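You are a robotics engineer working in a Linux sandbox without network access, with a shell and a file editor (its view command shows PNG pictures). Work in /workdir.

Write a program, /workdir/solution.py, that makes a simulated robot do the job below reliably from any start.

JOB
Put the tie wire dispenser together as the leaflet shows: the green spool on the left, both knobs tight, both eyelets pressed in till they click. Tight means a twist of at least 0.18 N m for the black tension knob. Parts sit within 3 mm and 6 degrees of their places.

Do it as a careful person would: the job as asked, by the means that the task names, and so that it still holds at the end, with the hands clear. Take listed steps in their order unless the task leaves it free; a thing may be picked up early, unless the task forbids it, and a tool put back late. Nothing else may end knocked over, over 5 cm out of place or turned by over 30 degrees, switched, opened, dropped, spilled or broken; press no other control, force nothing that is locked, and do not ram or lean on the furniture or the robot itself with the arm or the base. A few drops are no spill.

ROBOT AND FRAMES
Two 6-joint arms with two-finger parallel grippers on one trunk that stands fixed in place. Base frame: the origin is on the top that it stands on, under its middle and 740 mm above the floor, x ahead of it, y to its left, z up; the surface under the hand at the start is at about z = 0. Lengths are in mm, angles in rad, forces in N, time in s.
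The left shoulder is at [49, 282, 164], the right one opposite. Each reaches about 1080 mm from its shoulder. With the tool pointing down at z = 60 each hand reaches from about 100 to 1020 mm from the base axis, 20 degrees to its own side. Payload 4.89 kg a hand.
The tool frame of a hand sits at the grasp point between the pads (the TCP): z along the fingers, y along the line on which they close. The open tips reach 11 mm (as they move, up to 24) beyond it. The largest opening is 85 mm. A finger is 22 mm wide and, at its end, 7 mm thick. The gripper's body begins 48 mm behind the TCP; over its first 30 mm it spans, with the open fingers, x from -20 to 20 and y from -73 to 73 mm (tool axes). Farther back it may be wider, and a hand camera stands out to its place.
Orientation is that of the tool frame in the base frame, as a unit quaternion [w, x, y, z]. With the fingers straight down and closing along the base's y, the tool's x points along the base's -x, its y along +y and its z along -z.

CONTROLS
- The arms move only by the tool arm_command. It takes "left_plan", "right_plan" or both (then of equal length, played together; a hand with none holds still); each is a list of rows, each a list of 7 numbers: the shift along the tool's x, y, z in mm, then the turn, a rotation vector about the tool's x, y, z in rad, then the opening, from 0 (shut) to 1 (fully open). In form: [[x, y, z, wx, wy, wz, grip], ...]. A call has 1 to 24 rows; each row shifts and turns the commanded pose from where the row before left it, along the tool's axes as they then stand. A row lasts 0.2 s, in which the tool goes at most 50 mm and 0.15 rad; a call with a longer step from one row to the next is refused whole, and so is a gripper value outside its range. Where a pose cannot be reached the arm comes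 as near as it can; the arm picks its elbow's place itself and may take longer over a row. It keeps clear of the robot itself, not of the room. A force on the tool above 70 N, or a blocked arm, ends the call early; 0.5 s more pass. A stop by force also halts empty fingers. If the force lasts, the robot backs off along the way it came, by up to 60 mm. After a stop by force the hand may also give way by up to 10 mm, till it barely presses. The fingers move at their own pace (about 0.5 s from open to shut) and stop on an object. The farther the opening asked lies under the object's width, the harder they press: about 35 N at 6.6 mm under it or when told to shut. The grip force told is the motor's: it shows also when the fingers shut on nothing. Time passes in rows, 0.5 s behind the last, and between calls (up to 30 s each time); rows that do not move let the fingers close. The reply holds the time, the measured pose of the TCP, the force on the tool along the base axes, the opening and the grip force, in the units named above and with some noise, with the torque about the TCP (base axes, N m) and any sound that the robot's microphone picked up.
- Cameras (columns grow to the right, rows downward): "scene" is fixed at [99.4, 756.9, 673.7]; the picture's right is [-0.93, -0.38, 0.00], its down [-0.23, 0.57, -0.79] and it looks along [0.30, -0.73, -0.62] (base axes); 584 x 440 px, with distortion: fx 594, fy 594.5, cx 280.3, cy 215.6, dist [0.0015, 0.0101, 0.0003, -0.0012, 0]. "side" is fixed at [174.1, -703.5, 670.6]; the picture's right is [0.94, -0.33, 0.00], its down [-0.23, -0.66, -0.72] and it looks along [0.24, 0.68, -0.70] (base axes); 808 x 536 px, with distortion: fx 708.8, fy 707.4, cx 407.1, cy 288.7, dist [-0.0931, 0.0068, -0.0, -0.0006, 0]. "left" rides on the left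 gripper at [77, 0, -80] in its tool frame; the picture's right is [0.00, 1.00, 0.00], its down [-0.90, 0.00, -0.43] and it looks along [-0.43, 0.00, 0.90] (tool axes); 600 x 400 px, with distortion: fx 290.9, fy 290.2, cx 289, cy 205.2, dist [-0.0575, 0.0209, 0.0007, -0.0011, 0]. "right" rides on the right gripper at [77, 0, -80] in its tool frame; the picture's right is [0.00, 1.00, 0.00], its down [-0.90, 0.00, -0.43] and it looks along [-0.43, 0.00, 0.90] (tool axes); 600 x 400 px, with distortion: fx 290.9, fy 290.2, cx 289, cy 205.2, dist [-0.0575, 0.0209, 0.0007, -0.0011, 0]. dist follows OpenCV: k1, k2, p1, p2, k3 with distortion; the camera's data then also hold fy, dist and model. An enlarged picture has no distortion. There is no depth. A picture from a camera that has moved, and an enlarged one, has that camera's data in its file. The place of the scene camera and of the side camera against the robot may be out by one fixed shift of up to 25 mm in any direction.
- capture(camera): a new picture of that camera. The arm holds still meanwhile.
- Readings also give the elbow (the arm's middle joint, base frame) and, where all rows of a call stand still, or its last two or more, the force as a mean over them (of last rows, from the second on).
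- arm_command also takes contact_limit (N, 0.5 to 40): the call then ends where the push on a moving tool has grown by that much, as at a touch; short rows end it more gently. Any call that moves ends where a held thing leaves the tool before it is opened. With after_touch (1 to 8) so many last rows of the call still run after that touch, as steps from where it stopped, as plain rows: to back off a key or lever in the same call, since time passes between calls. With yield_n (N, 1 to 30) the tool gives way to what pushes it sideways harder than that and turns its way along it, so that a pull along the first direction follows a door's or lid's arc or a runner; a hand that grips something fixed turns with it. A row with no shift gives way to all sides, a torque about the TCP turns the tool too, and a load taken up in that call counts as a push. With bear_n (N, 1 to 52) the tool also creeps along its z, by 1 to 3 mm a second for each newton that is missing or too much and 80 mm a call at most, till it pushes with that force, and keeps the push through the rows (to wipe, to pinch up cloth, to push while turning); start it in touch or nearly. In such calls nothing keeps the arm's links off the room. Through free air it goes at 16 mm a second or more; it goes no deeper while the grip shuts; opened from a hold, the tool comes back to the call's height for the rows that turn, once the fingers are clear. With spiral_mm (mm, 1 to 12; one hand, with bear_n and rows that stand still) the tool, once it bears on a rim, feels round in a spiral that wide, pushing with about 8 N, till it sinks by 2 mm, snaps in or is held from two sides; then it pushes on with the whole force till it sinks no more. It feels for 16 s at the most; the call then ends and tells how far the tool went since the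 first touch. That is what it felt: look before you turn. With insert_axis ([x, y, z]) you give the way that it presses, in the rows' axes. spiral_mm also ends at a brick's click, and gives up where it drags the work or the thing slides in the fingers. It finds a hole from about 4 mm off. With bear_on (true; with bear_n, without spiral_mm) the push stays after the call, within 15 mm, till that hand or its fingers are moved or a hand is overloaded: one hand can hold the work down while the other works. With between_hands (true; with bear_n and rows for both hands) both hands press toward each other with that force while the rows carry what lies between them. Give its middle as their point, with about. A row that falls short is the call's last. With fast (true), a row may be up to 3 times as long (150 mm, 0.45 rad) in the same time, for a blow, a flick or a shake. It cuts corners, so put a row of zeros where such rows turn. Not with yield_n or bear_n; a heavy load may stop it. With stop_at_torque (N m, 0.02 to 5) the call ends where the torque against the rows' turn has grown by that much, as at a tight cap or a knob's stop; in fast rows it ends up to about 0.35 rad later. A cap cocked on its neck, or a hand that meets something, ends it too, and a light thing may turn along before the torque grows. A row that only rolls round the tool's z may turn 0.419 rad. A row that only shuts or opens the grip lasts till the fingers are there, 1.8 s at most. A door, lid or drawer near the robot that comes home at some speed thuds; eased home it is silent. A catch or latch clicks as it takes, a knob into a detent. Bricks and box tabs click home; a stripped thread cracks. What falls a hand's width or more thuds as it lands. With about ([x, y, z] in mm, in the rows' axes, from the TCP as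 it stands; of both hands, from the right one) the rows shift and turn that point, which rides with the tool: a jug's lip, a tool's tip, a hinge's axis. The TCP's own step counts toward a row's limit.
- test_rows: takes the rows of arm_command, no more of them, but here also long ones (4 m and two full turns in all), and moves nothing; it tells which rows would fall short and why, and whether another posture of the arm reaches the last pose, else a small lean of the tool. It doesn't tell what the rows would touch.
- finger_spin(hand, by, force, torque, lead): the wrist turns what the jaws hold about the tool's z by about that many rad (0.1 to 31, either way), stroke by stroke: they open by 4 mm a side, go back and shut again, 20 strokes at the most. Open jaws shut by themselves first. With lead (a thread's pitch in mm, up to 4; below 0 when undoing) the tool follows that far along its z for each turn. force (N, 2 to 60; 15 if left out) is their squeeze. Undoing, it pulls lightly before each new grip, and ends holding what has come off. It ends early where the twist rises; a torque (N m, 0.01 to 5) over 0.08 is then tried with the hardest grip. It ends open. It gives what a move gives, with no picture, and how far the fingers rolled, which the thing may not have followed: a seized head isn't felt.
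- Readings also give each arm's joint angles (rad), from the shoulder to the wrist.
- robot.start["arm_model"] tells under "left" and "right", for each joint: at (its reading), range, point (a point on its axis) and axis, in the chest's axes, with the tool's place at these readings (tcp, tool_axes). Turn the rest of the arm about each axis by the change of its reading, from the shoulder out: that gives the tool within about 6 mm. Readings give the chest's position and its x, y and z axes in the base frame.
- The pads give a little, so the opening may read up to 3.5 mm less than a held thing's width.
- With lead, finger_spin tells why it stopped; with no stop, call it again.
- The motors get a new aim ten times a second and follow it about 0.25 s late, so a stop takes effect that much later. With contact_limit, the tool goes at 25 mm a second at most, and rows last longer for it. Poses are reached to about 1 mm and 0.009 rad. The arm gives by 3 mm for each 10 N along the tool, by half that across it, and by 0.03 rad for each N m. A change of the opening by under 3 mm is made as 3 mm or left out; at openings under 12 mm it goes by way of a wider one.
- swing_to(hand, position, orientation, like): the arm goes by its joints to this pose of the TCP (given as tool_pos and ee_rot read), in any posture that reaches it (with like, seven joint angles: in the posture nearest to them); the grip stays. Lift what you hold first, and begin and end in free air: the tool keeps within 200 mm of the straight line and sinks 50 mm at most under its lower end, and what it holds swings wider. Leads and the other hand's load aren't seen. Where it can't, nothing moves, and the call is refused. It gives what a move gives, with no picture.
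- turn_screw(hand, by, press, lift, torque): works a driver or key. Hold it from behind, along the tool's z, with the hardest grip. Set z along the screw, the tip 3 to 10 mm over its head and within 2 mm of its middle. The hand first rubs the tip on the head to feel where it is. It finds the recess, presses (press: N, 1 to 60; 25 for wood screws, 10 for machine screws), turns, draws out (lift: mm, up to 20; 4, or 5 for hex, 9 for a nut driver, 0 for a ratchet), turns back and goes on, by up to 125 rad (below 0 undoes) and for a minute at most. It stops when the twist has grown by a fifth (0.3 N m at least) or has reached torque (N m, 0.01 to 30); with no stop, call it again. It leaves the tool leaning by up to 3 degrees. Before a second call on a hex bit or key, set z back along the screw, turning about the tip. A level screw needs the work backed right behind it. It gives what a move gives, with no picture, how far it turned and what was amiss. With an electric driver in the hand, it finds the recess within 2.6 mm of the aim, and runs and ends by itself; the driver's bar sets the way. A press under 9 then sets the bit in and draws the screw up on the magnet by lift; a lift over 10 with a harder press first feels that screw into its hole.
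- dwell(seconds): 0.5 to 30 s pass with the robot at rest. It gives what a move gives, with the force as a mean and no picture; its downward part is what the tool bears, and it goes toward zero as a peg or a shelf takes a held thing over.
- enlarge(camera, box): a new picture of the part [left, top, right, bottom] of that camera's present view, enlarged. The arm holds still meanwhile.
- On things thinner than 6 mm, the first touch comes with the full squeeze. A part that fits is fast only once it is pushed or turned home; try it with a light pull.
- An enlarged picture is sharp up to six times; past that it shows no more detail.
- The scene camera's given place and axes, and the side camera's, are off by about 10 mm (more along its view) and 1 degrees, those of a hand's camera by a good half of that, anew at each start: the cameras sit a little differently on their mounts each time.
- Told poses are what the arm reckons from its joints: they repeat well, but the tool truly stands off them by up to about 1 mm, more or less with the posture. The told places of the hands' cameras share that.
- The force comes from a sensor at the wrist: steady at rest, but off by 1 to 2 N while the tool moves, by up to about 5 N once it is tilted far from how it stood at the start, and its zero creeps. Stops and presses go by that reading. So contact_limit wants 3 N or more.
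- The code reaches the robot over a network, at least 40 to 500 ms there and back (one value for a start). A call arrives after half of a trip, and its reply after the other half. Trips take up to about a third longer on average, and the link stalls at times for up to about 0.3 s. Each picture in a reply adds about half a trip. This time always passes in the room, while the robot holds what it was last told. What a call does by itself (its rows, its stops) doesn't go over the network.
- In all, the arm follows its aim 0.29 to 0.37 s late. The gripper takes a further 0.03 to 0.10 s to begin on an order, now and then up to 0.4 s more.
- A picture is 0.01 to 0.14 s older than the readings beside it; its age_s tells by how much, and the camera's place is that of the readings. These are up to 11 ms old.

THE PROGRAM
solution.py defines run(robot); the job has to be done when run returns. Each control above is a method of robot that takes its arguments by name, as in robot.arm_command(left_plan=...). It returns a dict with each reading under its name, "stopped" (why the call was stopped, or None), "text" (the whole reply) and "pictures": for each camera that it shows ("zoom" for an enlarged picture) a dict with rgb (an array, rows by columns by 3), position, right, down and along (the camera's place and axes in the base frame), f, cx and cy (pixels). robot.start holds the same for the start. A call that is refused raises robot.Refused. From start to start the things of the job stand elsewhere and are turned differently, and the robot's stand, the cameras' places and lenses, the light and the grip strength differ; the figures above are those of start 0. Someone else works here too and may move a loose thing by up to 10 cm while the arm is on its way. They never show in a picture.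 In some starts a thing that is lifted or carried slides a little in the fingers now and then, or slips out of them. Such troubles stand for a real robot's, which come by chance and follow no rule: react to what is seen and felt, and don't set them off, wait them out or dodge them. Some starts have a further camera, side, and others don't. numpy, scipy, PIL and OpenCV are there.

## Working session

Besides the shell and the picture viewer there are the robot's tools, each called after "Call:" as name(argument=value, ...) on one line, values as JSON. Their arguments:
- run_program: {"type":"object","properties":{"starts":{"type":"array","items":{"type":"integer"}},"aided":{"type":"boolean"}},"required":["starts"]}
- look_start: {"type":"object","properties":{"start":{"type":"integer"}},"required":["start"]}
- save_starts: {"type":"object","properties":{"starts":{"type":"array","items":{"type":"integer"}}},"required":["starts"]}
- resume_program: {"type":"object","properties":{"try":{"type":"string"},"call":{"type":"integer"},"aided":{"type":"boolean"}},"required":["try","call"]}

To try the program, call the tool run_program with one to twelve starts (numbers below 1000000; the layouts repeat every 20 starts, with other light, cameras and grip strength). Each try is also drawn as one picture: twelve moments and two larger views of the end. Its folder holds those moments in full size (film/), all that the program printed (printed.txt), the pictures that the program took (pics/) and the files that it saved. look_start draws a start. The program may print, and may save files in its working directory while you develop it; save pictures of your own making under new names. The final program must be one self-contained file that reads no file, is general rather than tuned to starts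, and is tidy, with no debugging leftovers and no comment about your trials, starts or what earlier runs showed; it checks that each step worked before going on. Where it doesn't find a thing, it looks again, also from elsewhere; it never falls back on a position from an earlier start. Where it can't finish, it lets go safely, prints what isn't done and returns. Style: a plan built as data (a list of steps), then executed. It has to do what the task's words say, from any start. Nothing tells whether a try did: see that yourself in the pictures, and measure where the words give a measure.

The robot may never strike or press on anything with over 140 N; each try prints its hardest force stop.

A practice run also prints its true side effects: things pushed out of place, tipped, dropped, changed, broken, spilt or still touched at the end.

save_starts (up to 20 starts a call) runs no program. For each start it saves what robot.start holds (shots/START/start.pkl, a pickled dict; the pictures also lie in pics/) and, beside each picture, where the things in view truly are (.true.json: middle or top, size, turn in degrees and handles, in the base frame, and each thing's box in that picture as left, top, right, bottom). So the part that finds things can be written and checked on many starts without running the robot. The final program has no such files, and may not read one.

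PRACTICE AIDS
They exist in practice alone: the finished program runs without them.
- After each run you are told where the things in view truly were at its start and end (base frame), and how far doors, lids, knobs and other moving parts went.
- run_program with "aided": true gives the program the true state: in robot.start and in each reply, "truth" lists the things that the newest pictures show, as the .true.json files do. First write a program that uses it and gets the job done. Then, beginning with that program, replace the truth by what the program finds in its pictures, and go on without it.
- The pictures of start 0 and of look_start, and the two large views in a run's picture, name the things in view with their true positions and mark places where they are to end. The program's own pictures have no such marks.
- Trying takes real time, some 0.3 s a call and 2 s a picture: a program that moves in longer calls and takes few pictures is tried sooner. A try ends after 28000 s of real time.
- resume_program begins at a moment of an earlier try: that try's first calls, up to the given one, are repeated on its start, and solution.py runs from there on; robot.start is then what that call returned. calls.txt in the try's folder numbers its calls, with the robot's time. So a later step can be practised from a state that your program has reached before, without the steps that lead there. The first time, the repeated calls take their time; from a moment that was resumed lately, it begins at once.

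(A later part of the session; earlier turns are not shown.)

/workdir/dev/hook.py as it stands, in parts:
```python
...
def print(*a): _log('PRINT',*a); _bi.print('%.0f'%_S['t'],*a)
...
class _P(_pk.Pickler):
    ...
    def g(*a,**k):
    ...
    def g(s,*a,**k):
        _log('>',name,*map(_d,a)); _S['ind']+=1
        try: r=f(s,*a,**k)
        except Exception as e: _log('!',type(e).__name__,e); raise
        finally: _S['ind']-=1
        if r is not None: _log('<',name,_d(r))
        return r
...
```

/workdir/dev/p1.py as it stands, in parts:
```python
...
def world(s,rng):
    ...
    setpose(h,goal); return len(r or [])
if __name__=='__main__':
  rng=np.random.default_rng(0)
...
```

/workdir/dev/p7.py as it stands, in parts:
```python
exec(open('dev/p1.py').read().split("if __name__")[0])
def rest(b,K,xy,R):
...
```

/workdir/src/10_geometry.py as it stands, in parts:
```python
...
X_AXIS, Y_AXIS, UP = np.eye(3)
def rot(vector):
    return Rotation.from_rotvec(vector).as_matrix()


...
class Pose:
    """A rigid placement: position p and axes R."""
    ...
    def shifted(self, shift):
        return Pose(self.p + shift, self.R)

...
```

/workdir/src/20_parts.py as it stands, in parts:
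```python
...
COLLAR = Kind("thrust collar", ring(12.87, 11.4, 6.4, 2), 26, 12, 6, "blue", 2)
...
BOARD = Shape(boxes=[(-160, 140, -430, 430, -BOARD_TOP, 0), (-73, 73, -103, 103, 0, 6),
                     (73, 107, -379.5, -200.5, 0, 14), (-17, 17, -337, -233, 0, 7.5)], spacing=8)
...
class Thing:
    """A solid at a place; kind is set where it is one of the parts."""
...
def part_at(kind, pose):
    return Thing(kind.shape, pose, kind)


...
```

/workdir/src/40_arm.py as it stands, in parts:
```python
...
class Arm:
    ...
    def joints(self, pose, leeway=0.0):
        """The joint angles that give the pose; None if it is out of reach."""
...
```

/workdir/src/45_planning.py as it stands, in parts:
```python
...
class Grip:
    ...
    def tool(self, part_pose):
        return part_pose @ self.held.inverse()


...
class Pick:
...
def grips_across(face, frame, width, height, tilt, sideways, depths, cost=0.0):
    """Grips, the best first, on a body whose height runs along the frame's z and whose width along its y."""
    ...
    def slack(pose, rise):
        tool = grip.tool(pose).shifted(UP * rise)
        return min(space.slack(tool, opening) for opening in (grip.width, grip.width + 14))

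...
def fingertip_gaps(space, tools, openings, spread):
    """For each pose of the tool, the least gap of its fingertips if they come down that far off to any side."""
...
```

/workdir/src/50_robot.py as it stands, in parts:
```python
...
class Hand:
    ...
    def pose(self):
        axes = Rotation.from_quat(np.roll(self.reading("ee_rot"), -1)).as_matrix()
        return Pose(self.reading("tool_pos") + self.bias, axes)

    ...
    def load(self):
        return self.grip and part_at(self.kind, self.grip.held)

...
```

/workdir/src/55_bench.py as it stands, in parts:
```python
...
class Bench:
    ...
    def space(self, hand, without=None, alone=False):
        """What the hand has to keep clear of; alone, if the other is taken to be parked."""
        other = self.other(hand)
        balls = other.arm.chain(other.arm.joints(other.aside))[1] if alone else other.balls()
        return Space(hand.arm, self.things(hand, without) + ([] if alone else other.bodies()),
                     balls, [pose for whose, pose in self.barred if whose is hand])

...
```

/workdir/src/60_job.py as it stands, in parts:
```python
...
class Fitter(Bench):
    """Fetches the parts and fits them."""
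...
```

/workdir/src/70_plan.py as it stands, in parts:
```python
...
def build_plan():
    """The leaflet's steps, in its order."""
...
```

Call:
run_program(starts=[312,313,314,315,316,317,318,319,332,334,335,337], aided=true)

```text
start 312: the program ran to its end; ended at 684 s after 460 calls; force stops 0; side effects: none; picture: runs/024_start312/film.png
truly, at the start (base frame, mm): wire guide bridge middle [478.0, -240.0, 27.0], turned -150.0 degrees; cork brake pad middle [278.0, 462.0, 19.0], turned -96.0 degrees; green wire spool middle [424.0, 433.0, 39.0], turned -15.0 degrees; blue thrust collar middle [187.0, 293.0, 6.0], turned 107.0 degrees; cork brake pad middle [337.0, 220.0, 19.0], turned -16.0 degrees; bare wire spool middle [438.0, 312.0, 39.0], turned -166.0 degrees; blue thrust collar middle [232.0, 394.0, 20.0], turned 161.0 degrees; black tension knob middle [242.0, -140.0, 22.0], turned -19.0 degrees; white guide eyelet middle [398.0, -148.0, 23.0], turned 73.0 degrees; black tension knob middle [184.0, -196.0, 8.0], turned 176.0 degrees; white guide eyelet middle [306.0, -164.0, 23.0], turned 137.0 degrees; tie wire leaflet middle [643.0, 144.0, 133.0], turned -88.0 degrees; orange work t-shirt middle [354.0, 658.0, 40.0], its own corners (two of the hem, then the upper outer ends) [[357.0, 776.0, 7.0], [365.0, 640.0, 1.0], [247.0, 757.0, 5.0], [420.0, 737.0, 1.0]], the middle of its top edge [334.0, 529.0, 10.0], 13% lying open; red dispenser foot middle [375.0, 80.0, 62.0], turned -90.0 degrees; tie wire work board middle [365.0, 80.0, 14.0], turned -90.0 degrees
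truly, at the end (base frame, mm): wire guide bridge middle [333.0, 80.0, 59.0], turned -90.0 degrees; cork brake pad middle [402.0, 128.0, 34.0], turned -156.0 degrees; green wire spool middle [402.0, 128.0, 64.0], turned -75.0 degrees; blue thrust collar middle [402.0, 128.0, 95.0], turned 107.0 degrees; cork brake pad middle [402.0, 31.0, 34.0], turned 15.0 degrees; bare wire spool middle [402.0, 31.0, 64.0], turned 164.0 degrees; blue thrust collar middle [402.0, 31.0, 95.0], turned 116.0 degrees; black tension knob middle [402.0, 32.0, 109.0], turned 116.0 degrees; white guide eyelet middle [333.0, 128.0, 90.0], turned 102.0 degrees; black tension knob middle [402.0, 128.0, 109.0], turned -18.0 degrees; white guide eyelet middle [333.0, 32.0, 90.0], turned 152.0 degrees
531 guide bridge: the guide bridge isn't where it was seen
684 The dispenser is put together.

start 313: the program ran to its end; ended at 740 s after 495 calls; force stops 0; side effects: none; picture: runs/024_start313/film.png
truly, at the start (base frame, mm): wire guide bridge middle [392.0, -427.0, 43.0], turned 168.0 degrees; cork brake pad middle [149.0, 91.0, 12.0], turned -56.0 degrees; green wire spool middle [456.0, 371.0, 39.0], turned -15.0 degrees; blue thrust collar middle [128.0, 168.0, 6.0], turned 125.0 degrees; cork brake pad middle [243.0, 348.0, 19.0], turned 1.0 degrees; bare wire spool middle [346.0, 175.0, 39.0], turned 116.0 degrees; blue thrust collar middle [218.0, 9.0, 20.0], turned 69.0 degrees; black tension knob middle [142.0, -227.0, 8.0], turned -154.0 degrees; white guide eyelet middle [215.0, -137.0, 23.0], turned 112.0 degrees; black tension knob middle [198.0, -309.0, 22.0], turned 14.0 degrees; white guide eyelet middle [252.0, -319.0, 23.0], turned 81.0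 degrees; tie wire leaflet middle [593.0, -60.0, 133.0], turned -92.0 degrees
truly, at the end (base frame, mm): wire guide bridge middle [283.0, -20.0, 59.0], turned -90.0 degrees; cork brake pad middle [352.0, -68.0, 34.0], turned -90.0 degrees; green wire spool middle [353.0, 28.0, 64.0], turned -56.0 degrees; blue thrust collar middle [352.0, 28.0, 95.0], turned 115.0 degrees; cork brake pad middle [352.0, 27.0, 34.0], turned 1.0 degrees; bare wire spool middle [352.0, -68.0, 64.0], turned 83.0 degrees; blue thrust collar middle [352.0, -69.0, 95.0], turned 55.0 degrees; black tension knob middle [352.0, -68.0, 109.0], turned 4.0 degrees; white guide eyelet middle [283.0, -68.0, 90.0], turned 125.0 degrees; black tension knob middle [352.0, 28.0, 109.0], turned 152.0 degrees; white guide eyelet middle [283.0, 28.0, 90.0], turned 121.0 degrees
740 The dispenser is put together.

start 314: the program ran to its end; ended at 471 s after 272 calls; force stops 0; side effects: none; picture: runs/024_start314/film.png
truly, at the start (base frame, mm): wire guide bridge middle [323.0, -403.0, 19.0], turned -62.0 degrees; cork brake pad middle [254.0, 114.0, 19.0], turned -67.0 degrees; green wire spool middle [532.0, 408.0, 34.0], turned 90.0 degrees; blue thrust collar middle [200.0, 336.0, 6.0], turned 61.0 degrees; cork brake pad middle [328.0, 427.0, 19.0], turned -173.0 degrees; bare wire spool middle [496.0, 188.0, 39.0], turned 106.0 degrees; blue thrust collar middle [307.0, 172.0, 20.0], turned -128.0 degrees; black tension knob middle [203.0, -166.0, 11.0], turned 132.0 degrees; white guide eyelet middle [334.0, -246.0, 23.0], turned 163.0 degrees; black tension knob middle [254.0, -302.0, 22.0], turned -113.0 degrees; white guide eyelet middle [326.0, -292.0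, 23.0], turned -88.0 degrees; tie wire leaflet middle [645.0, 30.0, 133.0], turned -90.0 degrees; red dispenser foot middle [375.0, 30.0, 62.0], turned -90.0 degrees; tie wire work board middle [365.0, 30.0, 14.0], turned -90.0 degrees
truly, at the end (base frame, mm): wire guide bridge middle [323.0, -403.0, 19.0], turned -62.0 degrees; cork brake pad middle [402.0, 78.0, 34.0], turned -69.0 degrees; green wire spool middle [402.0, 78.0, 64.0], turned 45.0 degrees; blue thrust collar middle [200.0, 336.0, 6.0], turned 61.0 degrees; cork brake pad middle [402.0, -18.0, 34.0], turned 64.0 degrees; bare wire spool middle [402.0, -18.0, 64.0], turned 76.0 degrees; blue thrust collar middle [402.0, 78.0, 95.0], turned -142.0 degrees; black tension knob middle [203.0, -166.0, 11.0], turned 132.0 degrees; white guide eyelet middle [334.0, -246.0, 23.0], turned 163.0 degrees; black tension knob middle [254.0, -302.0, 22.0], turned -113.0 degrees; white guide eyelet middle [326.0, -292.0, 23.0], turned -88.0 degrees
202 left thrust collar: there is no room to grip the thrust collar
256 right thrust collar: there is no room to grip the thrust collar
282 right thrust collar: there is no room to grip the thrust collar
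307 right thrust collar: there is no room to grip the thrust collar
332 right thrust collar: there is no room to grip the thrust collar
358 right thrust collar: there is no room to grip the thrust collar
385 right thrust collar: there is no room to grip the thrust collar
412 right thrust collar: there is no room to grip the thrust collar
438 right thrust collar: there is no room to grip the thrust collar
470 Not done: right thrust collar, left knob started, left knob tight, right knob started, right knob tight, guide bridge, left eyelet set in, left eyelet clicked home, right eyelet set in, right eyelet clicked home

start 315: the program ran to its end; ended at 794 s after 519 calls; force stops 0; side effects: none; picture: runs/024_start315/film.png
truly, at the start (base frame, mm): wire guide bridge middle [488.0, -323.0, 30.0], turned -131.0 degrees; cork brake pad middle [191.0, 185.0, 5.0], turned -144.0 degrees; green wire spool middle [403.0, 341.0, 39.0], turned -76.0 degrees; blue thrust collar middle [190.0, 379.0, 6.0], turned -160.0 degrees; cork brake pad middle [176.0, 255.0, 5.0], turned 25.0 degrees; bare wire spool middle [461.0, 177.0, 39.0], turned 150.0 degrees; blue thrust collar middle [331.0, 186.0, 20.0], turned -112.0 degrees; black tension knob middle [171.0, -162.0, 8.0], turned -170.0 degrees; white guide eyelet middle [319.0, -173.0, 23.0], turned -172.0 degrees; black tension knob middle [254.0, -215.0, 22.0], turned 43.0 degrees; white guide eyelet middle [398.0, -225.0, 23.0], turned 156.0 degrees; tie wire leaflet middle [639.0, 30.0, 133.0], turned -88.0 degrees; red dispenser foot middle [375.0, 30.0, 62.0], turned -90.0 degrees; tie wire work board middle [365.0, 30.0, 14.0], turned -90.0 degrees
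truly, at the end (base frame, mm): wire guide bridge middle [333.0, 30.0, 59.0], turned 90.0 degrees; cork brake pad middle [401.0, 78.0, 34.0], turned -172.0 degrees; green wire spool middle [402.0, 77.0, 64.0], turned -94.0 degrees; blue thrust collar middle [402.0, 78.0, 95.0], turned 6.0 degrees; cork brake pad middle [402.0, -18.0, 34.0], turned 0.0 degrees; bare wire spool middle [402.0, -18.0, 64.0], turned 121.0 degrees; blue thrust collar middle [402.0, -19.0, 95.0], turned -143.0 degrees; black tension knob middle [402.0, 78.0, 109.0], turned -35.0 degrees; white guide eyelet middle [333.0, -18.0, 90.0], turned -140.0 degrees; black tension knob middle [402.0, -18.0, 109.0], turned -170.0 degrees; white guide eyelet middle [333.0, 78.0, 90.0], turned -174.0 degrees
152 green spool on the left: the green spool is no longer in the left hand
197 green spool on the left: the green spool is no longer in the left hand
794 The dispenser is put together.

start 316: the program ran to its end; ended at 903 s after 528 calls; force stops 0; side effects: none; picture: runs/024_start316/film.png
truly, at the start (base frame, mm): wire guide bridge middle [309.0, -386.0, 43.0], turned -180.0 degrees; cork brake pad middle [185.0, 296.0, 5.0], turned -36.0 degrees; green wire spool middle [436.0, 387.0, 39.0], turned -108.0 degrees; blue thrust collar middle [363.0, 389.0, 20.0], turned -131.0 degrees; cork brake pad middle [219.0, 76.0, 19.0], turned -76.0 degrees; bare wire spool middle [431.0, 251.0, 39.0], turned 47.0 degrees; blue thrust collar middle [357.0, 171.0, 20.0], turned -17.0 degrees; black tension knob middle [176.0, -217.0, 8.0], turned -34.0 degrees; white guide eyelet middle [303.0, -244.0, 23.0], turned 55.0 degrees; black tension knob middle [234.0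, -296.0, 22.0], turned -117.0 degrees; white guide eyelet middle [404.0, -305.0, 23.0], turned 177.0 degrees; tie wire leaflet middle [643.0, 29.0, 133.0], turned -88.0 degrees; red dispenser foot middle [375.0, 30.0, 62.0], turned -90.0 degrees; tie wire work board middle [365.0, 30.0, 14.0], turned -90.0 degrees
truly, at the end (base frame, mm): wire guide bridge middle [333.0, 30.0, 59.0], turned -90.0 degrees; cork brake pad middle [402.0, -18.0, 34.0], turned -62.0 degrees; green wire spool middle [402.0, 78.0, 64.0], turned -154.0 degrees; blue thrust collar middle [402.0, 79.0, 95.0], turned -173.0 degrees; cork brake pad middle [402.0, 78.0, 34.0], turned -62.0 degrees; bare wire spool middle [402.0, -18.0, 64.0], turned 3.0 degrees; blue thrust collar middle [402.0, -17.0, 95.0], turned -5.0 degrees; black tension knob middle [402.0, 78.0, 109.0], turned 117.0 degrees; white guide eyelet middle [333.0, 78.0, 90.0], turned 85.0 degrees; black tension knob middle [402.0, -18.0, 109.0], turned 32.0 degrees; white guide eyelet middle [333.0, -18.0, 90.0], turned -124.0 degrees
258 left thrust collar: the fingers missed the thrust collar
270 left thrust collar: the thrust collar isn't where it was seen
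903 The dispenser is put together.

start 317: the program ran to its end; ended at 813 s after 505 calls; force stops 0; side effects: none; picture: runs/024_start317/film.png
truly, at the start (base frame, mm): wire guide bridge middle [444.0, -394.0, 22.0], turned -17.0 degrees; cork brake pad middle [181.0, 246.0, 19.0], turned -4.0 degrees; green wire spool middle [420.0, 342.0, 39.0], turned -23.0 degrees; blue thrust collar middle [176.0, 305.0, 20.0], turned -32.0 degrees; cork brake pad middle [171.0, -8.0, 19.0], turned -150.0 degrees; bare wire spool middle [390.0, 143.0, 39.0], turned -75.0 degrees; blue thrust collar middle [232.0, 387.0, 20.0], turned -156.0 degrees; black tension knob middle [141.0, -222.0, 8.0], turned -31.0 degrees; white guide eyelet middle [282.0, -185.0, 23.0], turned 109.0 degrees; black tension knob middle [132.0, -286.0, 8.0], turned 72.0 degrees; white guide eyelet middle [290.0, -341.0, 23.0], turned 18.0 degrees; tie wire leaflet middle [582.0, -27.0, 133.0], turned -90.0 degrees; red dispenser foot middle [325.0, -20.0, 62.0], turned -90.0 degrees; tie wire work board middle [315.0, -20.0, 14.0], turned -90.0 degrees
truly, at the end (base frame, mm): wire guide bridge middle [283.0, -19.0, 59.0], turned -90.0 degrees; cork brake pad middle [352.0, -68.0, 34.0], turned -1.0 degrees; green wire spool middle [352.0, 29.0, 64.0], turned -68.0 degrees; blue thrust collar middle [352.0, 29.0, 95.0], turned -18.0 degrees; cork brake pad middle [352.0, 29.0, 34.0], turned -165.0 degrees; bare wire spool middle [353.0, -67.0, 64.0], turned -104.0 degrees; blue thrust collar middle [352.0, -68.0, 95.0], turned -126.0 degrees; black tension knob middle [352.0, -67.0, 109.0], turned 136.0 degrees; white guide eyelet middle [283.0, 29.0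, 90.0], turned 140.0 degrees; black tension knob middle [352.0, 29.0, 109.0], turned 165.0 degrees; white guide eyelet middle [283.0, -67.0, 90.0], turned 64.0 degrees
813 The dispenser is put together.

start 318: the program ran to its end; ended at 788 s after 527 calls; force stops 0; side effects: none; picture: runs/024_start318/film.png
truly, at the start (base frame, mm): wire guide bridge middle [466.0, -183.0, 43.0], turned -136.0 degrees; cork brake pad middle [174.0, 230.0, 5.0], turned -150.0 degrees; green wire spool middle [377.0, 233.0, 39.0], turned -54.0 degrees; blue thrust collar middle [218.0, 412.0, 20.0], turned 121.0 degrees; cork brake pad middle [224.0, 155.0, 19.0], turned -63.0 degrees; bare wire spool middle [492.0, 164.0, 39.0], turned 12.0 degrees; blue thrust collar middle [320.0, 334.0, 20.0], turned -19.0 degrees; black tension knob middle [193.0, -259.0, 8.0], turned 169.0 degrees; white guide eyelet middle [350.0, -215.0, 23.0], turned 28.0 degrees; black tension knob middle [190.0, -321.0, 8.0], turned -20.0 degrees; white guide eyelet middle [307.0, -285.0, 23.0], turned -55.0 degrees; tie wire leaflet middle [645.0, 30.0, 133.0], turned -90.0 degrees; red dispenser foot middle [375.0, 30.0, 62.0], turned -90.0 degrees; tie wire work board middle [365.0, 30.0, 14.0], turned -90.0 degrees
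truly, at the end (base frame, mm): wire guide bridge middle [333.0, 30.0, 59.0], turned -90.0 degrees; cork brake pad middle [402.0, 78.0, 34.0], turned -135.0 degrees; green wire spool middle [402.0, 78.0, 64.0], turned -69.0 degrees; blue thrust collar middle [403.0, 78.0, 95.0], turned 106.0 degrees; cork brake pad middle [402.0, -18.0, 34.0], turned -90.0 degrees; bare wire spool middle [402.0, -18.0, 64.0], turned -19.0 degrees; blue thrust collar middle [402.0, -18.0, 95.0], turned -84.0 degrees; black tension knob middle [402.0, -18.0, 109.0], turned -35.0 degrees; white guide eyelet middle [333.0, 78.0, 90.0], turned 56.0 degrees; black tension knob middle [402.0, 78.0, 109.0], turned -81.0 degrees; white guide eyelet middle [333.0, -18.0, 90.0], turned -10.0 degrees
93 left brake pad: the fingers missed the brake pad
104 left brake pad: the brake pad isn't where it was seen
788 The dispenser is put together.

start 319: the program ran to its end; ended at 790 s after 526 calls; force stops 0; side effects: none; picture: runs/024_start319/film.png
truly, at the start (base frame, mm): wire guide bridge middle [465.0, -260.0, 43.0], turned -90.0 degrees; cork brake pad middle [302.0, 370.0, 19.0], turned -5.0 degrees; green wire spool middle [468.0, 408.0, 39.0], turned 29.0 degrees; blue thrust collar middle [218.0, 291.0, 20.0], turned -17.0 degrees; cork brake pad middle [172.0, -15.0, 5.0], turned -159.0 degrees; bare wire spool middle [488.0, 183.0, 39.0], turned -79.0 degrees; blue thrust collar middle [185.0, 220.0, 6.0], turned -88.0 degrees; black tension knob middle [240.0, -220.0, 22.0], turned 167.0 degrees; white guide eyelet middle [408.0, -245.0, 23.0], turned 16.0 degrees; black tension knob middle [229.0, -287.0, 22.0], turned -33.0 degrees; white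 guide eyelet middle [399.0, -347.0, 23.0], turned -128.0 degrees; tie wire leaflet middle [643.0, 10.0, 133.0], turned -87.0 degrees; red dispenser foot middle [375.0, 30.0, 62.0], turned -90.0 degrees; tie wire work board middle [365.0, 30.0, 14.0], turned -90.0 degrees
truly, at the end (base frame, mm): wire guide bridge middle [333.0, 30.0, 59.0], turned -90.0 degrees; cork brake pad middle [402.0, 78.0, 34.0], turned -45.0 degrees; green wire spool middle [403.0, 78.0, 64.0], turned -16.0 degrees; blue thrust collar middle [402.0, -19.0, 95.0], turned -35.0 degrees; cork brake pad middle [402.0, -19.0, 34.0], turned 74.0 degrees; bare wire spool middle [402.0, -18.0, 64.0], turned -129.0 degrees; blue thrust collar middle [402.0, 78.0, 95.0], turned -88.0 degrees; black tension knob middle [402.0, -18.0, 109.0], turned -40.0 degrees; white guide eyelet middle [333.0, -18.0, 90.0], turned 61.0 degrees; black tension knob middle [402.0, 78.0, 109.0], turned 134.0 degrees; white guide eyelet middle [333.0, 78.0, 90.0], turned -66.0 degrees
220 bare spool on the right: the bare spool has been moved
230 bare spool on the right: the bare spool isn't where it was seen
790 The dispenser is put together.

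start 332: the program ran to its end; ended at 735 s after 492 calls; force stops 0; side effects: none; picture: runs/024_start332/film.png
truly, at the start (base frame, mm): wire guide bridge middle [478.0, -240.0, 27.0], turned -150.0 degrees; cork brake pad middle [278.0, 462.0, 19.0], turned -96.0 degrees; green wire spool middle [424.0, 433.0, 39.0], turned -15.0 degrees; blue thrust collar middle [187.0, 293.0, 6.0], turned 107.0 degrees; cork brake pad middle [337.0, 220.0, 19.0], turned -16.0 degrees; bare wire spool middle [438.0, 312.0, 39.0], turned -166.0 degrees; blue thrust collar middle [232.0, 394.0, 20.0], turned 161.0 degrees; black tension knob middle [242.0, -140.0, 22.0], turned -19.0 degrees; white guide eyelet middle [398.0, -148.0, 23.0], turned 73.0 degrees; black tension knob middle [184.0, -196.0, 8.0], turned 176.0 degrees; white guide eyelet middle [306.0, -164.0, 23.0], turned 137.0 degrees; orange work t-shirt middle [354.0, 658.0, 40.0], its own corners (two of the hem, then the upper outer ends) [[357.0, 776.0, 7.0], [365.0, 640.0, 1.0], [247.0, 757.0, 5.0], [420.0, 737.0, 1.0]], the middle of its top edge [334.0, 529.0, 10.0], 13% lying open; tie wire leaflet middle [643.0, 144.0, 133.0], turned -88.0 degrees; red dispenser foot middle [375.0, 80.0, 62.0], turned -90.0 degrees; tie wire work board middle [365.0, 80.0, 14.0], turned -90.0 degrees
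truly, at the end (base frame, mm): wire guide bridge middle [332.0, 80.0, 59.0], turned 90.0 degrees; cork brake pad middle [401.0, 128.0, 34.0], turned -159.0 degrees; green wire spool middle [402.0, 128.0, 64.0], turned -75.0 degrees; blue thrust collar middle [402.0, 127.0, 95.0], turned 92.0 degrees; cork brake pad middle [401.0, 32.0, 34.0], turned 14.0 degrees; bare wire spool middle [402.0, 32.0, 64.0], turned 164.0 degrees; blue thrust collar middle [402.0, 31.0, 95.0], turned 113.0 degrees; black tension knob middle [401.0, 32.0, 109.0], turned 115.0 degrees; white guide eyelet middle [333.0, 128.0, 90.0], turned 83.0 degrees; black tension knob middle [402.0, 128.0, 109.0], turned -18.0 degrees; white guide eyelet middle [332.0, 32.0, 90.0], turned 152.0 degrees
565 guide bridge: the guide bridge isn't where it was seen
735 The dispenser is put together.

start 334: the program ran to its end; ended at 911 s after 523 calls; force stops 0; side effects: none; picture: runs/024_start334/film.png
truly, at the start (base frame, mm): wire guide bridge middle [323.0, -403.0, 19.0], turned -62.0 degrees; cork brake pad middle [254.0, 114.0, 19.0], turned -67.0 degrees; green wire spool middle [532.0, 408.0, 34.0], turned 90.0 degrees; blue thrust collar middle [200.0, 336.0, 6.0], turned 61.0 degrees; cork brake pad middle [328.0, 427.0, 19.0], turned -173.0 degrees; bare wire spool middle [496.0, 188.0, 39.0], turned 106.0 degrees; blue thrust collar middle [307.0, 172.0, 20.0], turned -128.0 degrees; black tension knob middle [203.0, -166.0, 11.0], turned 132.0 degrees; white guide eyelet middle [334.0, -246.0, 23.0], turned 163.0 degrees; black tension knob middle [254.0, -302.0, 22.0], turned -113.0 degrees; white guide eyelet middle [326.0, -292.0, 23.0], turned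 -88.0 degrees; tie wire leaflet middle [645.0, 30.0, 133.0], turned -90.0 degrees; red dispenser foot middle [375.0, 30.0, 62.0], turned -90.0 degrees; tie wire work board middle [365.0, 30.0, 14.0], turned -90.0 degrees
truly, at the end (base frame, mm): wire guide bridge middle [333.0, 30.0, 59.0], turned -90.0 degrees; cork brake pad middle [402.0, 78.0, 34.0], turned -104.0 degrees; green wire spool middle [402.0, 78.0, 64.0], turned 47.0 degrees; blue thrust collar middle [402.0, 78.0, 95.0], turned 31.0 degrees; cork brake pad middle [401.0, -18.0, 34.0], turned 56.0 degrees; bare wire spool middle [402.0, -18.0, 64.0], turned 76.0 degrees; blue thrust collar middle [402.0, -18.0, 95.0], turned -154.0 degrees; black tension knob middle [402.0, 78.0, 109.0], turned -86.0 degrees; white guide eyelet middle [333.0, -18.0, 90.0], turned -168.0 degrees; black tension knob middle [402.0, -18.0, 109.0], turned 0.0 degrees; white guide eyelet middle [333.0, 78.0, 90.0], turned -60.0 degrees
103 left brake pad: the fingers missed the brake pad
911 The dispenser is put together.

start 335: the program ran to its end; ended at 701 s after 465 calls; force stops 0; side effects: none; picture: runs/024_start335/film.png
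truly, at the start (base frame, mm): wire guide bridge middle [488.0, -323.0, 30.0], turned -131.0 degrees; cork brake pad middle [191.0, 185.0, 5.0], turned -144.0 degrees; green wire spool middle [403.0, 341.0, 39.0], turned -76.0 degrees; blue thrust collar middle [190.0, 379.0, 6.0], turned -160.0 degrees; cork brake pad middle [176.0, 255.0, 5.0], turned 25.0 degrees; bare wire spool middle [461.0, 177.0, 39.0], turned 150.0 degrees; blue thrust collar middle [331.0, 186.0, 20.0], turned -112.0 degrees; black tension knob middle [171.0, -162.0, 8.0], turned -170.0 degrees; white guide eyelet middle [319.0, -173.0, 23.0], turned -172.0 degrees; black tension knob middle [254.0, -215.0, 22.0], turned 43.0 degrees; white guide eyelet middle [398.0, -225.0, 23.0], turned 156.0 degrees; tie wire leaflet middle [639.0, 30.0, 133.0], turned -88.0 degrees
truly, at the end (base frame, mm): wire guide bridge middle [333.0, 29.0, 59.0], turned 90.0 degrees; cork brake pad middle [402.0, 77.0, 34.0], turned -172.0 degrees; green wire spool middle [402.0, 78.0, 64.0], turned -121.0 degrees; blue thrust collar middle [402.0, 78.0, 95.0], turned 7.0 degrees; cork brake pad middle [402.0, -19.0, 34.0], turned -2.0 degrees; bare wire spool middle [402.0, -19.0, 64.0], turned 117.0 degrees; blue thrust collar middle [402.0, -18.0, 95.0], turned -146.0 degrees; black tension knob middle [402.0, 78.0, 109.0], turned -33.0 degrees; white guide eyelet middle [333.0, 77.0, 90.0], turned -140.0 degrees; black tension knob middle [402.0, -18.0, 109.0], turned -163.0 degrees; white guide eyelet middle [333.0, -19.0, 90.0], turned -171.0 degrees
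701 The dispenser is put together.

start 337: the program ran to its end; ended at 882 s after 548 calls; force stops 0; side effects: none; picture: runs/024_start337/film.png
truly, at the start (base frame, mm): wire guide bridge middle [444.0, -394.0, 22.0], turned -17.0 degrees; cork brake pad middle [181.0, 246.0, 19.0], turned -4.0 degrees; green wire spool middle [420.0, 342.0, 39.0], turned -23.0 degrees; blue thrust collar middle [176.0, 305.0, 20.0], turned -32.0 degrees; cork brake pad middle [171.0, -8.0, 19.0], turned -150.0 degrees; bare wire spool middle [390.0, 143.0, 39.0], turned -75.0 degrees; blue thrust collar middle [232.0, 387.0, 20.0], turned -156.0 degrees; black tension knob middle [141.0, -222.0, 8.0], turned -31.0 degrees; white guide eyelet middle [282.0, -185.0, 23.0], turned 109.0 degrees; black tension knob middle [132.0, -286.0, 8.0], turned 72.0 degrees; white guide eyelet middle [290.0, -341.0, 23.0], turned 18.0 degrees; tie wire leaflet middle [582.0, -27.0, 133.0], turned -90.0 degrees; red dispenser foot middle [325.0, -20.0, 62.0], turned -90.0 degrees; tie wire work board middle [315.0, -20.0, 14.0], turned -90.0 degrees
truly, at the end (base frame, mm): wire guide bridge middle [283.0, -19.0, 59.0], turned -90.0 degrees; cork brake pad middle [352.0, -69.0, 34.0], turned -25.0 degrees; green wire spool middle [353.0, 28.0, 64.0], turned -69.0 degrees; blue thrust collar middle [353.0, 28.0, 95.0], turned -17.0 degrees; cork brake pad middle [353.0, 28.0, 34.0], turned -165.0 degrees; bare wire spool middle [352.0, -68.0, 64.0], turned -105.0 degrees; blue thrust collar middle [352.0, -68.0, 95.0], turned -126.0 degrees; black tension knob middle [352.0, -68.0, 109.0], turned 132.0 degrees; white guide eyelet middle [283.0, 29.0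, 90.0], turned 139.0 degrees; black tension knob middle [352.0, 28.0, 109.0], turned 174.0 degrees; white guide eyelet middle [283.0, -67.0, 90.0], turned 78.0 degrees
143 right brake pad: the fingers missed the brake pad
156 right brake pad: the brake pad isn't where it was seen
882 The dispenser is put together.
```

```bash
cd /workdir && grep -E "(< inspect|plan_fetch).*(collar|pick)" runs/024_start314/log.txt | cut -c1-190 | tail -22; grep -A1 -E "> plan_fetch.*collar" runs/024_start334/log.txt runs/017_start14/log.txt | cut -c1-220; grep -h calibrate runs/024_start314/log.txt runs/024_start334/log.txt | cut -c1-220; grep -h "fingers missed" -B22 runs/024_start334/log.txt | head -40 | cut -c1-200
```

```text
 164.9     < plan_fetch <pick left <top tau 0 held [ 0.   0.  18.1] z[ 0.  0. -1.]> open 73 <goal [402.  -17.6  64.2]> cost 0.0>
 201.7    < inspect <thrust collar [199.1 335.9   5.9] z[ 0. -0.  1.]>
 201.7     > plan_fetch <thrust collar [199.1 335.9   5.9] z[ 0. -0.  1.]> <seat thrust collar +48> <goal [401.3  78.4  95.2]> left
 229.2    < inspect <thrust collar [305.6 172.   19.9] z[-0. -0.  1.]>
 229.2     > plan_fetch <thrust collar [305.6 172.   19.9] z[-0. -0.  1.]> <seat thrust collar +48> <goal [401.3  78.4  95.2]> left
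 229.2     < plan_fetch <pick left <top tau 0 held [ 0.   0.  19.3] z[ 0.  0. -1.]> open 44 <goal [401.3  78.4  95.2]> cost 0.0>
 255.8    < inspect <thrust collar [198.8 336.3   5.9] z[-0. -0.  1.]>
 255.8     > plan_fetch <thrust collar [198.8 336.3   5.9] z[-0. -0.  1.]> <seat thrust collar -48> <goal [402.  -17.6  95.2]> left
 281.8    < inspect <thrust collar [199.  335.8   5.9] z[ 0. -0.  1.]>
 281.8     > plan_fetch <thrust collar [199.  335.8   5.9] z[ 0. -0.  1.]> <seat thrust collar -48> <goal [402.  -17.6  95.2]> left
 306.8    < inspect <thrust collar [199.1 335.6   5.9] z[ 0. -0.  1.]>
 306.8     > plan_fetch <thrust collar [199.1 335.6   5.9] z[ 0. -0.  1.]> <seat thrust collar -48> <goal [402.  -17.6  95.2]> left
 332.4    < inspect <thrust collar [199.1 335.7   5.9] z[ 0. -0.  1.]>
 332.4     > plan_fetch <thrust collar [199.1 335.7   5.9] z[ 0. -0.  1.]> <seat thrust collar -48> <goal [402.  -17.6  95.2]> left
 358.0    < inspect <thrust collar [199.2 335.4   5.9] z[ 0. -0.  1.]>
 358.0     > plan_fetch <thrust collar [199.2 335.4   5.9] z[ 0. -0.  1.]> <seat thrust collar -48> <goal [402.  -17.6  95.2]> left
 384.6    < inspect <thrust collar [199.3 335.6   5.9] z[ 0. -0.  1.]>
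 384.6     > plan_fetch <thrust collar [199.3 335.6   5.9] z[ 0. -0.  1.]> <seat thrust collar -48> <goal [402.  -17.6  95.2]> left
 411.6    < inspect <thrust collar [199.2 335.6   5.9] z[ 0. -0.  1.]>
 411.6     > plan_fetch <thrust collar [199.2 335.6   5.9] z[ 0. -0.  1.]> <seat thrust collar -48> <goal [402.  -17.6  95.2]> left
 437.8    < inspect <thrust collar [199.1 335.9   5.9] z[ 0. -0.  1.]>
 437.8     > plan_fetch <thrust collar [199.1 335.9   5.9] z[ 0. -0.  1.]> <seat thrust collar -48> <goal [402.  -17.6  95.2]> left
runs/024_start334/log.txt: 305.7     > plan_fetch <thrust collar [201.  336.    5.9] z[-0. -0.  1.]> <seat thrust collar +48> <goal [402.1  78.6  94.9]> left
runs/024_start334/log.txt- 305.7     < plan_fetch <pick left <top tau 45 held [-8.5  0.  21.3] z[ 0.707  0.    -0.707]> open 44 <goal [402.1  78.6  94.9]> cost 2.9>
--
runs/024_start334/log.txt: 338.6     > plan_fetch <thrust collar [308.2 172.7  19.9] z[-0. -0.  1.]> <seat thrust collar -48> <goal [402.1 -17.4  94.9]> left
runs/024_start334/log.txt- 338.6     < plan_fetch <pick left <top tau 0 held [ 0.   0.  19.3] z[ 0.  0. -1.]> open 44 <goal [402.1 -17.4  94.9]> cost 0.0>
--
runs/017_start14/log.txt: 202.9     > plan_fetch <thrust collar [199.5 334.9   5.9] z[-0. -0.  1.]> <seat thrust collar +48> <goal [401.7  77.9  94.8]> left
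runs/017_start14/log.txt- 202.9      ! Mishap there is no room to grip the thrust collar
--
runs/017_start14/log.txt: 217.6     > plan_fetch <thrust collar [306.9 171.1  19.9] z[ 0. -0.  1.]> <seat thrust collar +48> <goal [401.7  77.9  94.8]> left
runs/017_start14/log.txt- 217.6     < plan_fetch <pick left <top tau 0 held [ 0.   0.  19.3] z[ 0.  0. -1.]> open 44 <goal [401.7  77.9  94.8]> cost 0.0>
--
runs/017_start14/log.txt: 249.9     > plan_fetch <thrust collar [200.3 334.6   5.9] z[ 0. -0.  1.]> <seat thrust collar -48> <goal [402.  -18.1  94.8]> left
runs/017_start14/log.txt- 249.9      ! Mishap there is no room to grip the thrust collar
--
runs/017_start14/log.txt: 265.3     > plan_fetch <thrust collar [200.5 335.    5.9] z[ 0. -0.  1.]> <seat thrust collar -48> <goal [402.  -18.1  94.8]> left
runs/017_start14/log.txt- 265.3     < plan_fetch <pick left <top tau -30 held [ 8.5  0.  20.3] z[-0.5    0.    -0.866]> open 40 <goal [402.  -18.1  94.8]> cost 3.1>
  22.6    #001 calibrate <thing [371.1  39.8  14.9] z[ 0. -0.  1.]> -> <thing [373.7  30.2  14. ] z[ 0. -0.  1.]> m 0.75 0.75 0.76 0.78  [-5.5  0.2  2.8] z[-0.006  0.003  1.   ] 1.2s
  42.7    #002 calibrate <thing [371.1  39.8  14.9] z[ 0. -0.  1.]> -> <thing [375.   30.2  14.4] z[ 0. -0.  1.]> m 0.75 0.74 0.72 0.77  [-0.1  1.8  1.5] z[-0.003  0.008  1.   ] 1.3s
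  28.4    #001 calibrate <thing [368.7  37.1  19.3] z[ 0. -0.  1.]> -> <thing [375.8  30.3  13.5] z[ 0. -0.  1.]> m 0.79 0.77 0.63 0.78  [-4.2  4.9  8. ] z[-0.004  0.004  1.   ] 1.1s
  52.3    #002 calibrate <thing [368.7  37.1  19.3] z[ 0. -0.  1.]> -> <thing [373.9  30.9  14.2] z[ 0. -0.  1.]> m 0.76 0.74 0.68 0.78  [ 2.6 -0.2 -5.4] z[ 0.002 -0.004  1.   ] 1.2s
  60.6  > place <seat brake pad +48>
  60.6   > fetch <seat brake pad +48>
  60.6    > inspect left <brake pad [255.1 116.5  19.2] z[0. 0. 1.]>
  84.3     c61 R 9  [ 370.  -560.5  400.3] F [-0.2  0.3 -1.2] Tz 0.000 w 85.3 g 0.0 j6 -0.83   
  84.3     > travel left [266.2 110.1 134.7] z[-0.214  0.124 -0.969] 85.00
  87.8      c63 L 11  [264.9 109.8 135.8] F [-0.6  0.7 -0.2] Tz -0.010 w 85.3 g 0.0 j6 0.07   
  87.8     #017 recognise <brake pad [255.1 116.5  19.2] z[0. 0. 1.]> -> <brake pad [254.9 114.4  18.6] z[-0.  0.  1.]> m 0.95 err [ 0.9  0.4 -0.4] tilt 0/0  0.2s
  87.8     > travel left [216.7  92.3 126.1] z[ 0.214  0.124 -0.969] 85.00
  92.0      c66 L 11  [215.8  91.6 126.3] F [-0.3 -0.3  0.7] Tz -0.010 w 85.3 g 0.0 j6 1.44   
  92.0     #018 recognise <brake pad [254.9 114.4  18.6] z[0. 0. 1.]> -> <brake pad [254.9 114.4  18.1] z[-0.  0.  1.]> m 0.95 0.92 err [ 0.9  0.4 -0.9] tilt 0/0  0.7s
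  92.0    < inspect <brake pad [254.7 114.3  18.4] z[-0.  0.  1.]>
  92.0    > pick_up <brake pad [254.7 114.3  18.4] z[-0.  0.  1.]> <seat brake pad +48> <goal [402.1  78.6  34.4]> left
  92.0     > plan_fetch <brake pad [254.7 114.3  18.4] z[-0.  0.  1.]> <seat brake pad +48> <goal [402.1  78.6  34.4]> left
  92.0     < plan_fetch <pick left <top tau 0 held [ 0.   0.  19.2] z[ 0.  0. -1.]> open 60 <goal [402.1  78.6  34.4]> cost 0.2>
  92.0     > grasp left <brake pad [254.7 114.3  18.4] z[-0.  0.  1.]> <top tau 0 held [ 0.   0.  19.2] z[ 0.  0. -1.]> 60 <brake pad [254.7 114.3  18.4] z[-0.  0.  1.]>
  92.0      > travel left [254.7 114.3  97.6] z[ 0. -0. -1.] 60 [[254.7 114.3  37.6] z[ 0. -0. -1.]]
  96.7       c69 L 10  [253.2 113.9  98.3] F [-0.3 -0.5  1.3] Tz 0.000 w 60.5 g 0.1 j6 0.10   
  96.7      #019 refit <brake pad [254.7 114.3  18.4] z[-0.  0.  1.]> -> <brake pad [254.9 114.7  18.4] z[-0. -0.  1.]> m 0.94 err [ 0.9  0.7 -0.6] tilt 0/0  0.0s
  98.5      c71 L 2  [253.9 114.2  60.7] F [-0.8 -0.3  0.4] Tz 0.010 w 60.5 g 0.1 j6 0.10   
 100.8      c72 L 6 {'contact_limit': 6.0} [254.  113.8  41.8] F [-0.1  0.2  1.4] Tz -0.010 w 60.5 g 0.5 j6 0.10  stopped in row 6 (left hand): the force on the tool changed by as much as was asked; t
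 101.9      c73 L 1  [254.  113.9  41.9] F [-0.1  0.2  1.1] Tz -0.010 w 60.5 g 0.2 j6 0.10   
 103.4      c74 L 3  [254.1 114.8  98. ] F [-0.5  0.1  0.1] Tz -0.030 w 60.5 g 0.1 j6 0.10   
 103.4      ! Mishap the fingers missed the brake pad
 103.4     ! Mishap the fingers missed the brake pad
 103.4    ! Mishap the fingers missed the brake pad
 103.4   ! Mishap the fingers missed the brake pad
 103.4  PRINT left brake pad: the fingers missed the brake pad
```

```bash
cd /workdir && cat > dev/p8.py <<'E'
exec(open('dev/p1.py').read().split("if __name__")[0])
rng=np.random.default_rng(0); b=world(14,rng); h=b.hands[0]
plan=[x.seat for x in build_plan() if x.action is Fitter.place]; seat=[x for x in plan if x.kind is COLLAR][1]; b.filled=plan[:plan.index(seat)]
b.board=Thing(BOARD,Pose([374.35,30.2,14]))
part=part_at(COLLAR,Pose([199.1,335.8,5.9])); b.loose=[part]; sp=b.space(h,part,alone=True)
for deg in (0,15,22,30,37,45,52,60,-15,-22,-30,-37,-45,-52,-60):
    fam=grips_across("top",Pose(),26,12,np.radians(deg),np.arange(-10,10.1,1),np.arange(-2,10,.5))
    best=None; reach=[]
    for yaw in np.arange(0,6.28,.0873):
        P=Pose(part.pose.p,rot(UP*yaw)); t=fam[0].tool(P)
        if h.arm.joints(t) is None: continue
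        if sp.slack(t.shifted(-t.z*20),26)<0: continue
        reach.append(round(np.degrees(yaw)))
        tools=[g.tool(P) for g in fam]; gaps=fingertip_gaps(sp,tools,(26,34),.5)
        for i in np.argsort(-gaps)[:3]:
            s=min(sp.slack(tools[i].shifted(-tools[i].z*back),34) for back in (0,20,40,60)); s2=sp.slack(tools[i].shifted(UP*40),26)
            v=(round(min(gaps[i]-1.2,s,s2),2),round(gaps[i],2),round(s,1),round(s2,1),round(np.degrees(yaw)),fam[i].held.p,round(fam[i].cost,2),h.arm.joints(tools[i]))
            if best is None or v[0]>best[0]: best=v
    print(deg,reach[:1],reach[-1:],len(reach),best)
E
python dev/p8.py
```

```text
0 [] [] 0 None
15 [] [] 0 None
22 [295] [330] 8 (np.float64(-6.51), np.float64(-5.31), np.float64(-6.1), np.float64(-2.6), 305, array([-10.  ,   0.  ,  25.27]), np.float64(3.15), array([ 0.12, -0.42,  2.74,  2.06,  1.85,  0.8 ]))
30 [] [] 0 None
37 [] [] 0 None
45 [] [] 0 None
52 [] [] 0 None
60 [] [] 0 None
-15 [] [] 0 None
-22 [115] [180] 14 (np.float64(3.8), np.float64(5.0), np.float64(4.1), np.float64(10.8), 170, array([10.  ,  0.  , 23.77]), np.float64(2.27), array([-0.16, -0.43,  2.72,  1.92,  1.69, -2.83]))
-30 [] [] 0 None
-37 [] [] 0 None
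-45 [] [] 0 None
-52 [] [] 0 None
-60 [] [] 0 None
```

```bash
cd /workdir && sed -i 's/if sp.slack(t.shifted(-t.z\*20),26)<0: continue/if sp.slack(t.shifted(-t.z*20),26)<-12: continue/; s/print(deg,reach.*/print(deg,reach[:1],reach[-1:],len(reach),*(best or []))/' dev/p8.py && python dev/p8.py; sed -n 1,12p src/40_arm.py >/dev/null; python - <<'E'
import pickle
s=pickle.load(open('/workdir/shots/0/start.pkl','rb'))
for j in s['arm_model']['left']['joints'] if 'joints' in s['arm_model']['left'] else s['arm_model']['left']: print(j)
E
```

```text
0 [] [] 0
15 [] [] 0
22 [295] [345] 11 -6.51 -5.31 -6.1 -2.6 305 [-10.     0.    25.27] 3.15 [ 0.12 -0.42  2.74  2.06  1.85  0.8 ]
30 [0] [355] 21 -2.17 2.05 -1.7 -2.2 340 [-10.     0.    21.27] 1.34 [-0.03 -0.24  2.64  1.91  1.76  0.33]
37 [0] [355] 26 3.8 5.0 4.2 7.1 0 [-10.     0.    24.77] 3.1 [-0.18 -0.14  2.58  1.8   1.68  0.14]
45 [0] [355] 30 2.86 5.0 2.9 15.0 0 [-10.     0.    24.27] 2.82 [-0.16  0.    2.51  1.74  1.68  0.11]
52 [0] [355] 31 0.81 5.0 0.8 15.0 0 [-10.     0.    24.27] 2.96 [-0.15  0.12  2.45  1.67  1.69  0.09]
60 [0] [355] 30 -3.53 5.0 -3.5 15.0 0 [-10.     0.    24.27] 3.12 [-0.14  0.25  2.37  1.58  1.69  0.07]
-15 [] [] 0
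-22 [115] [180] 14 3.8 5.0 4.1 10.8 170 [10.    0.   23.77] 2.27 [-0.16 -0.43  2.72  1.92  1.69 -2.83]
-30 [90] [175] 18 2.52 5.0 2.5 15.0 170 [10.    0.   24.77] 2.96 [-0.11 -0.26  2.64  1.88  1.71 -2.89]
-37 [80] [170] 19 -0.17 3.3 -0.2 15.0 165 [10.    0.   21.27] 1.39 [-0.04 -0.11  2.58  1.84  1.75 -2.9 ]
-45 [70] [160] 19 -7.08 -5.88 -7.1 15.0 70 [ 8.    0.   24.27] 2.78 [ 0.75 -0.09  2.77  2.3   2.28 -2.12]
-52 [65] [155] 16 -12.63 -5.59 -12.6 13.4 130 [10.    0.   23.77] 2.54 [ 0.35  0.14  2.44  1.75  1.98 -2.8 ]
-60 [] [] 0
at
range
point
axis
slides
tcp
tool_axes
```

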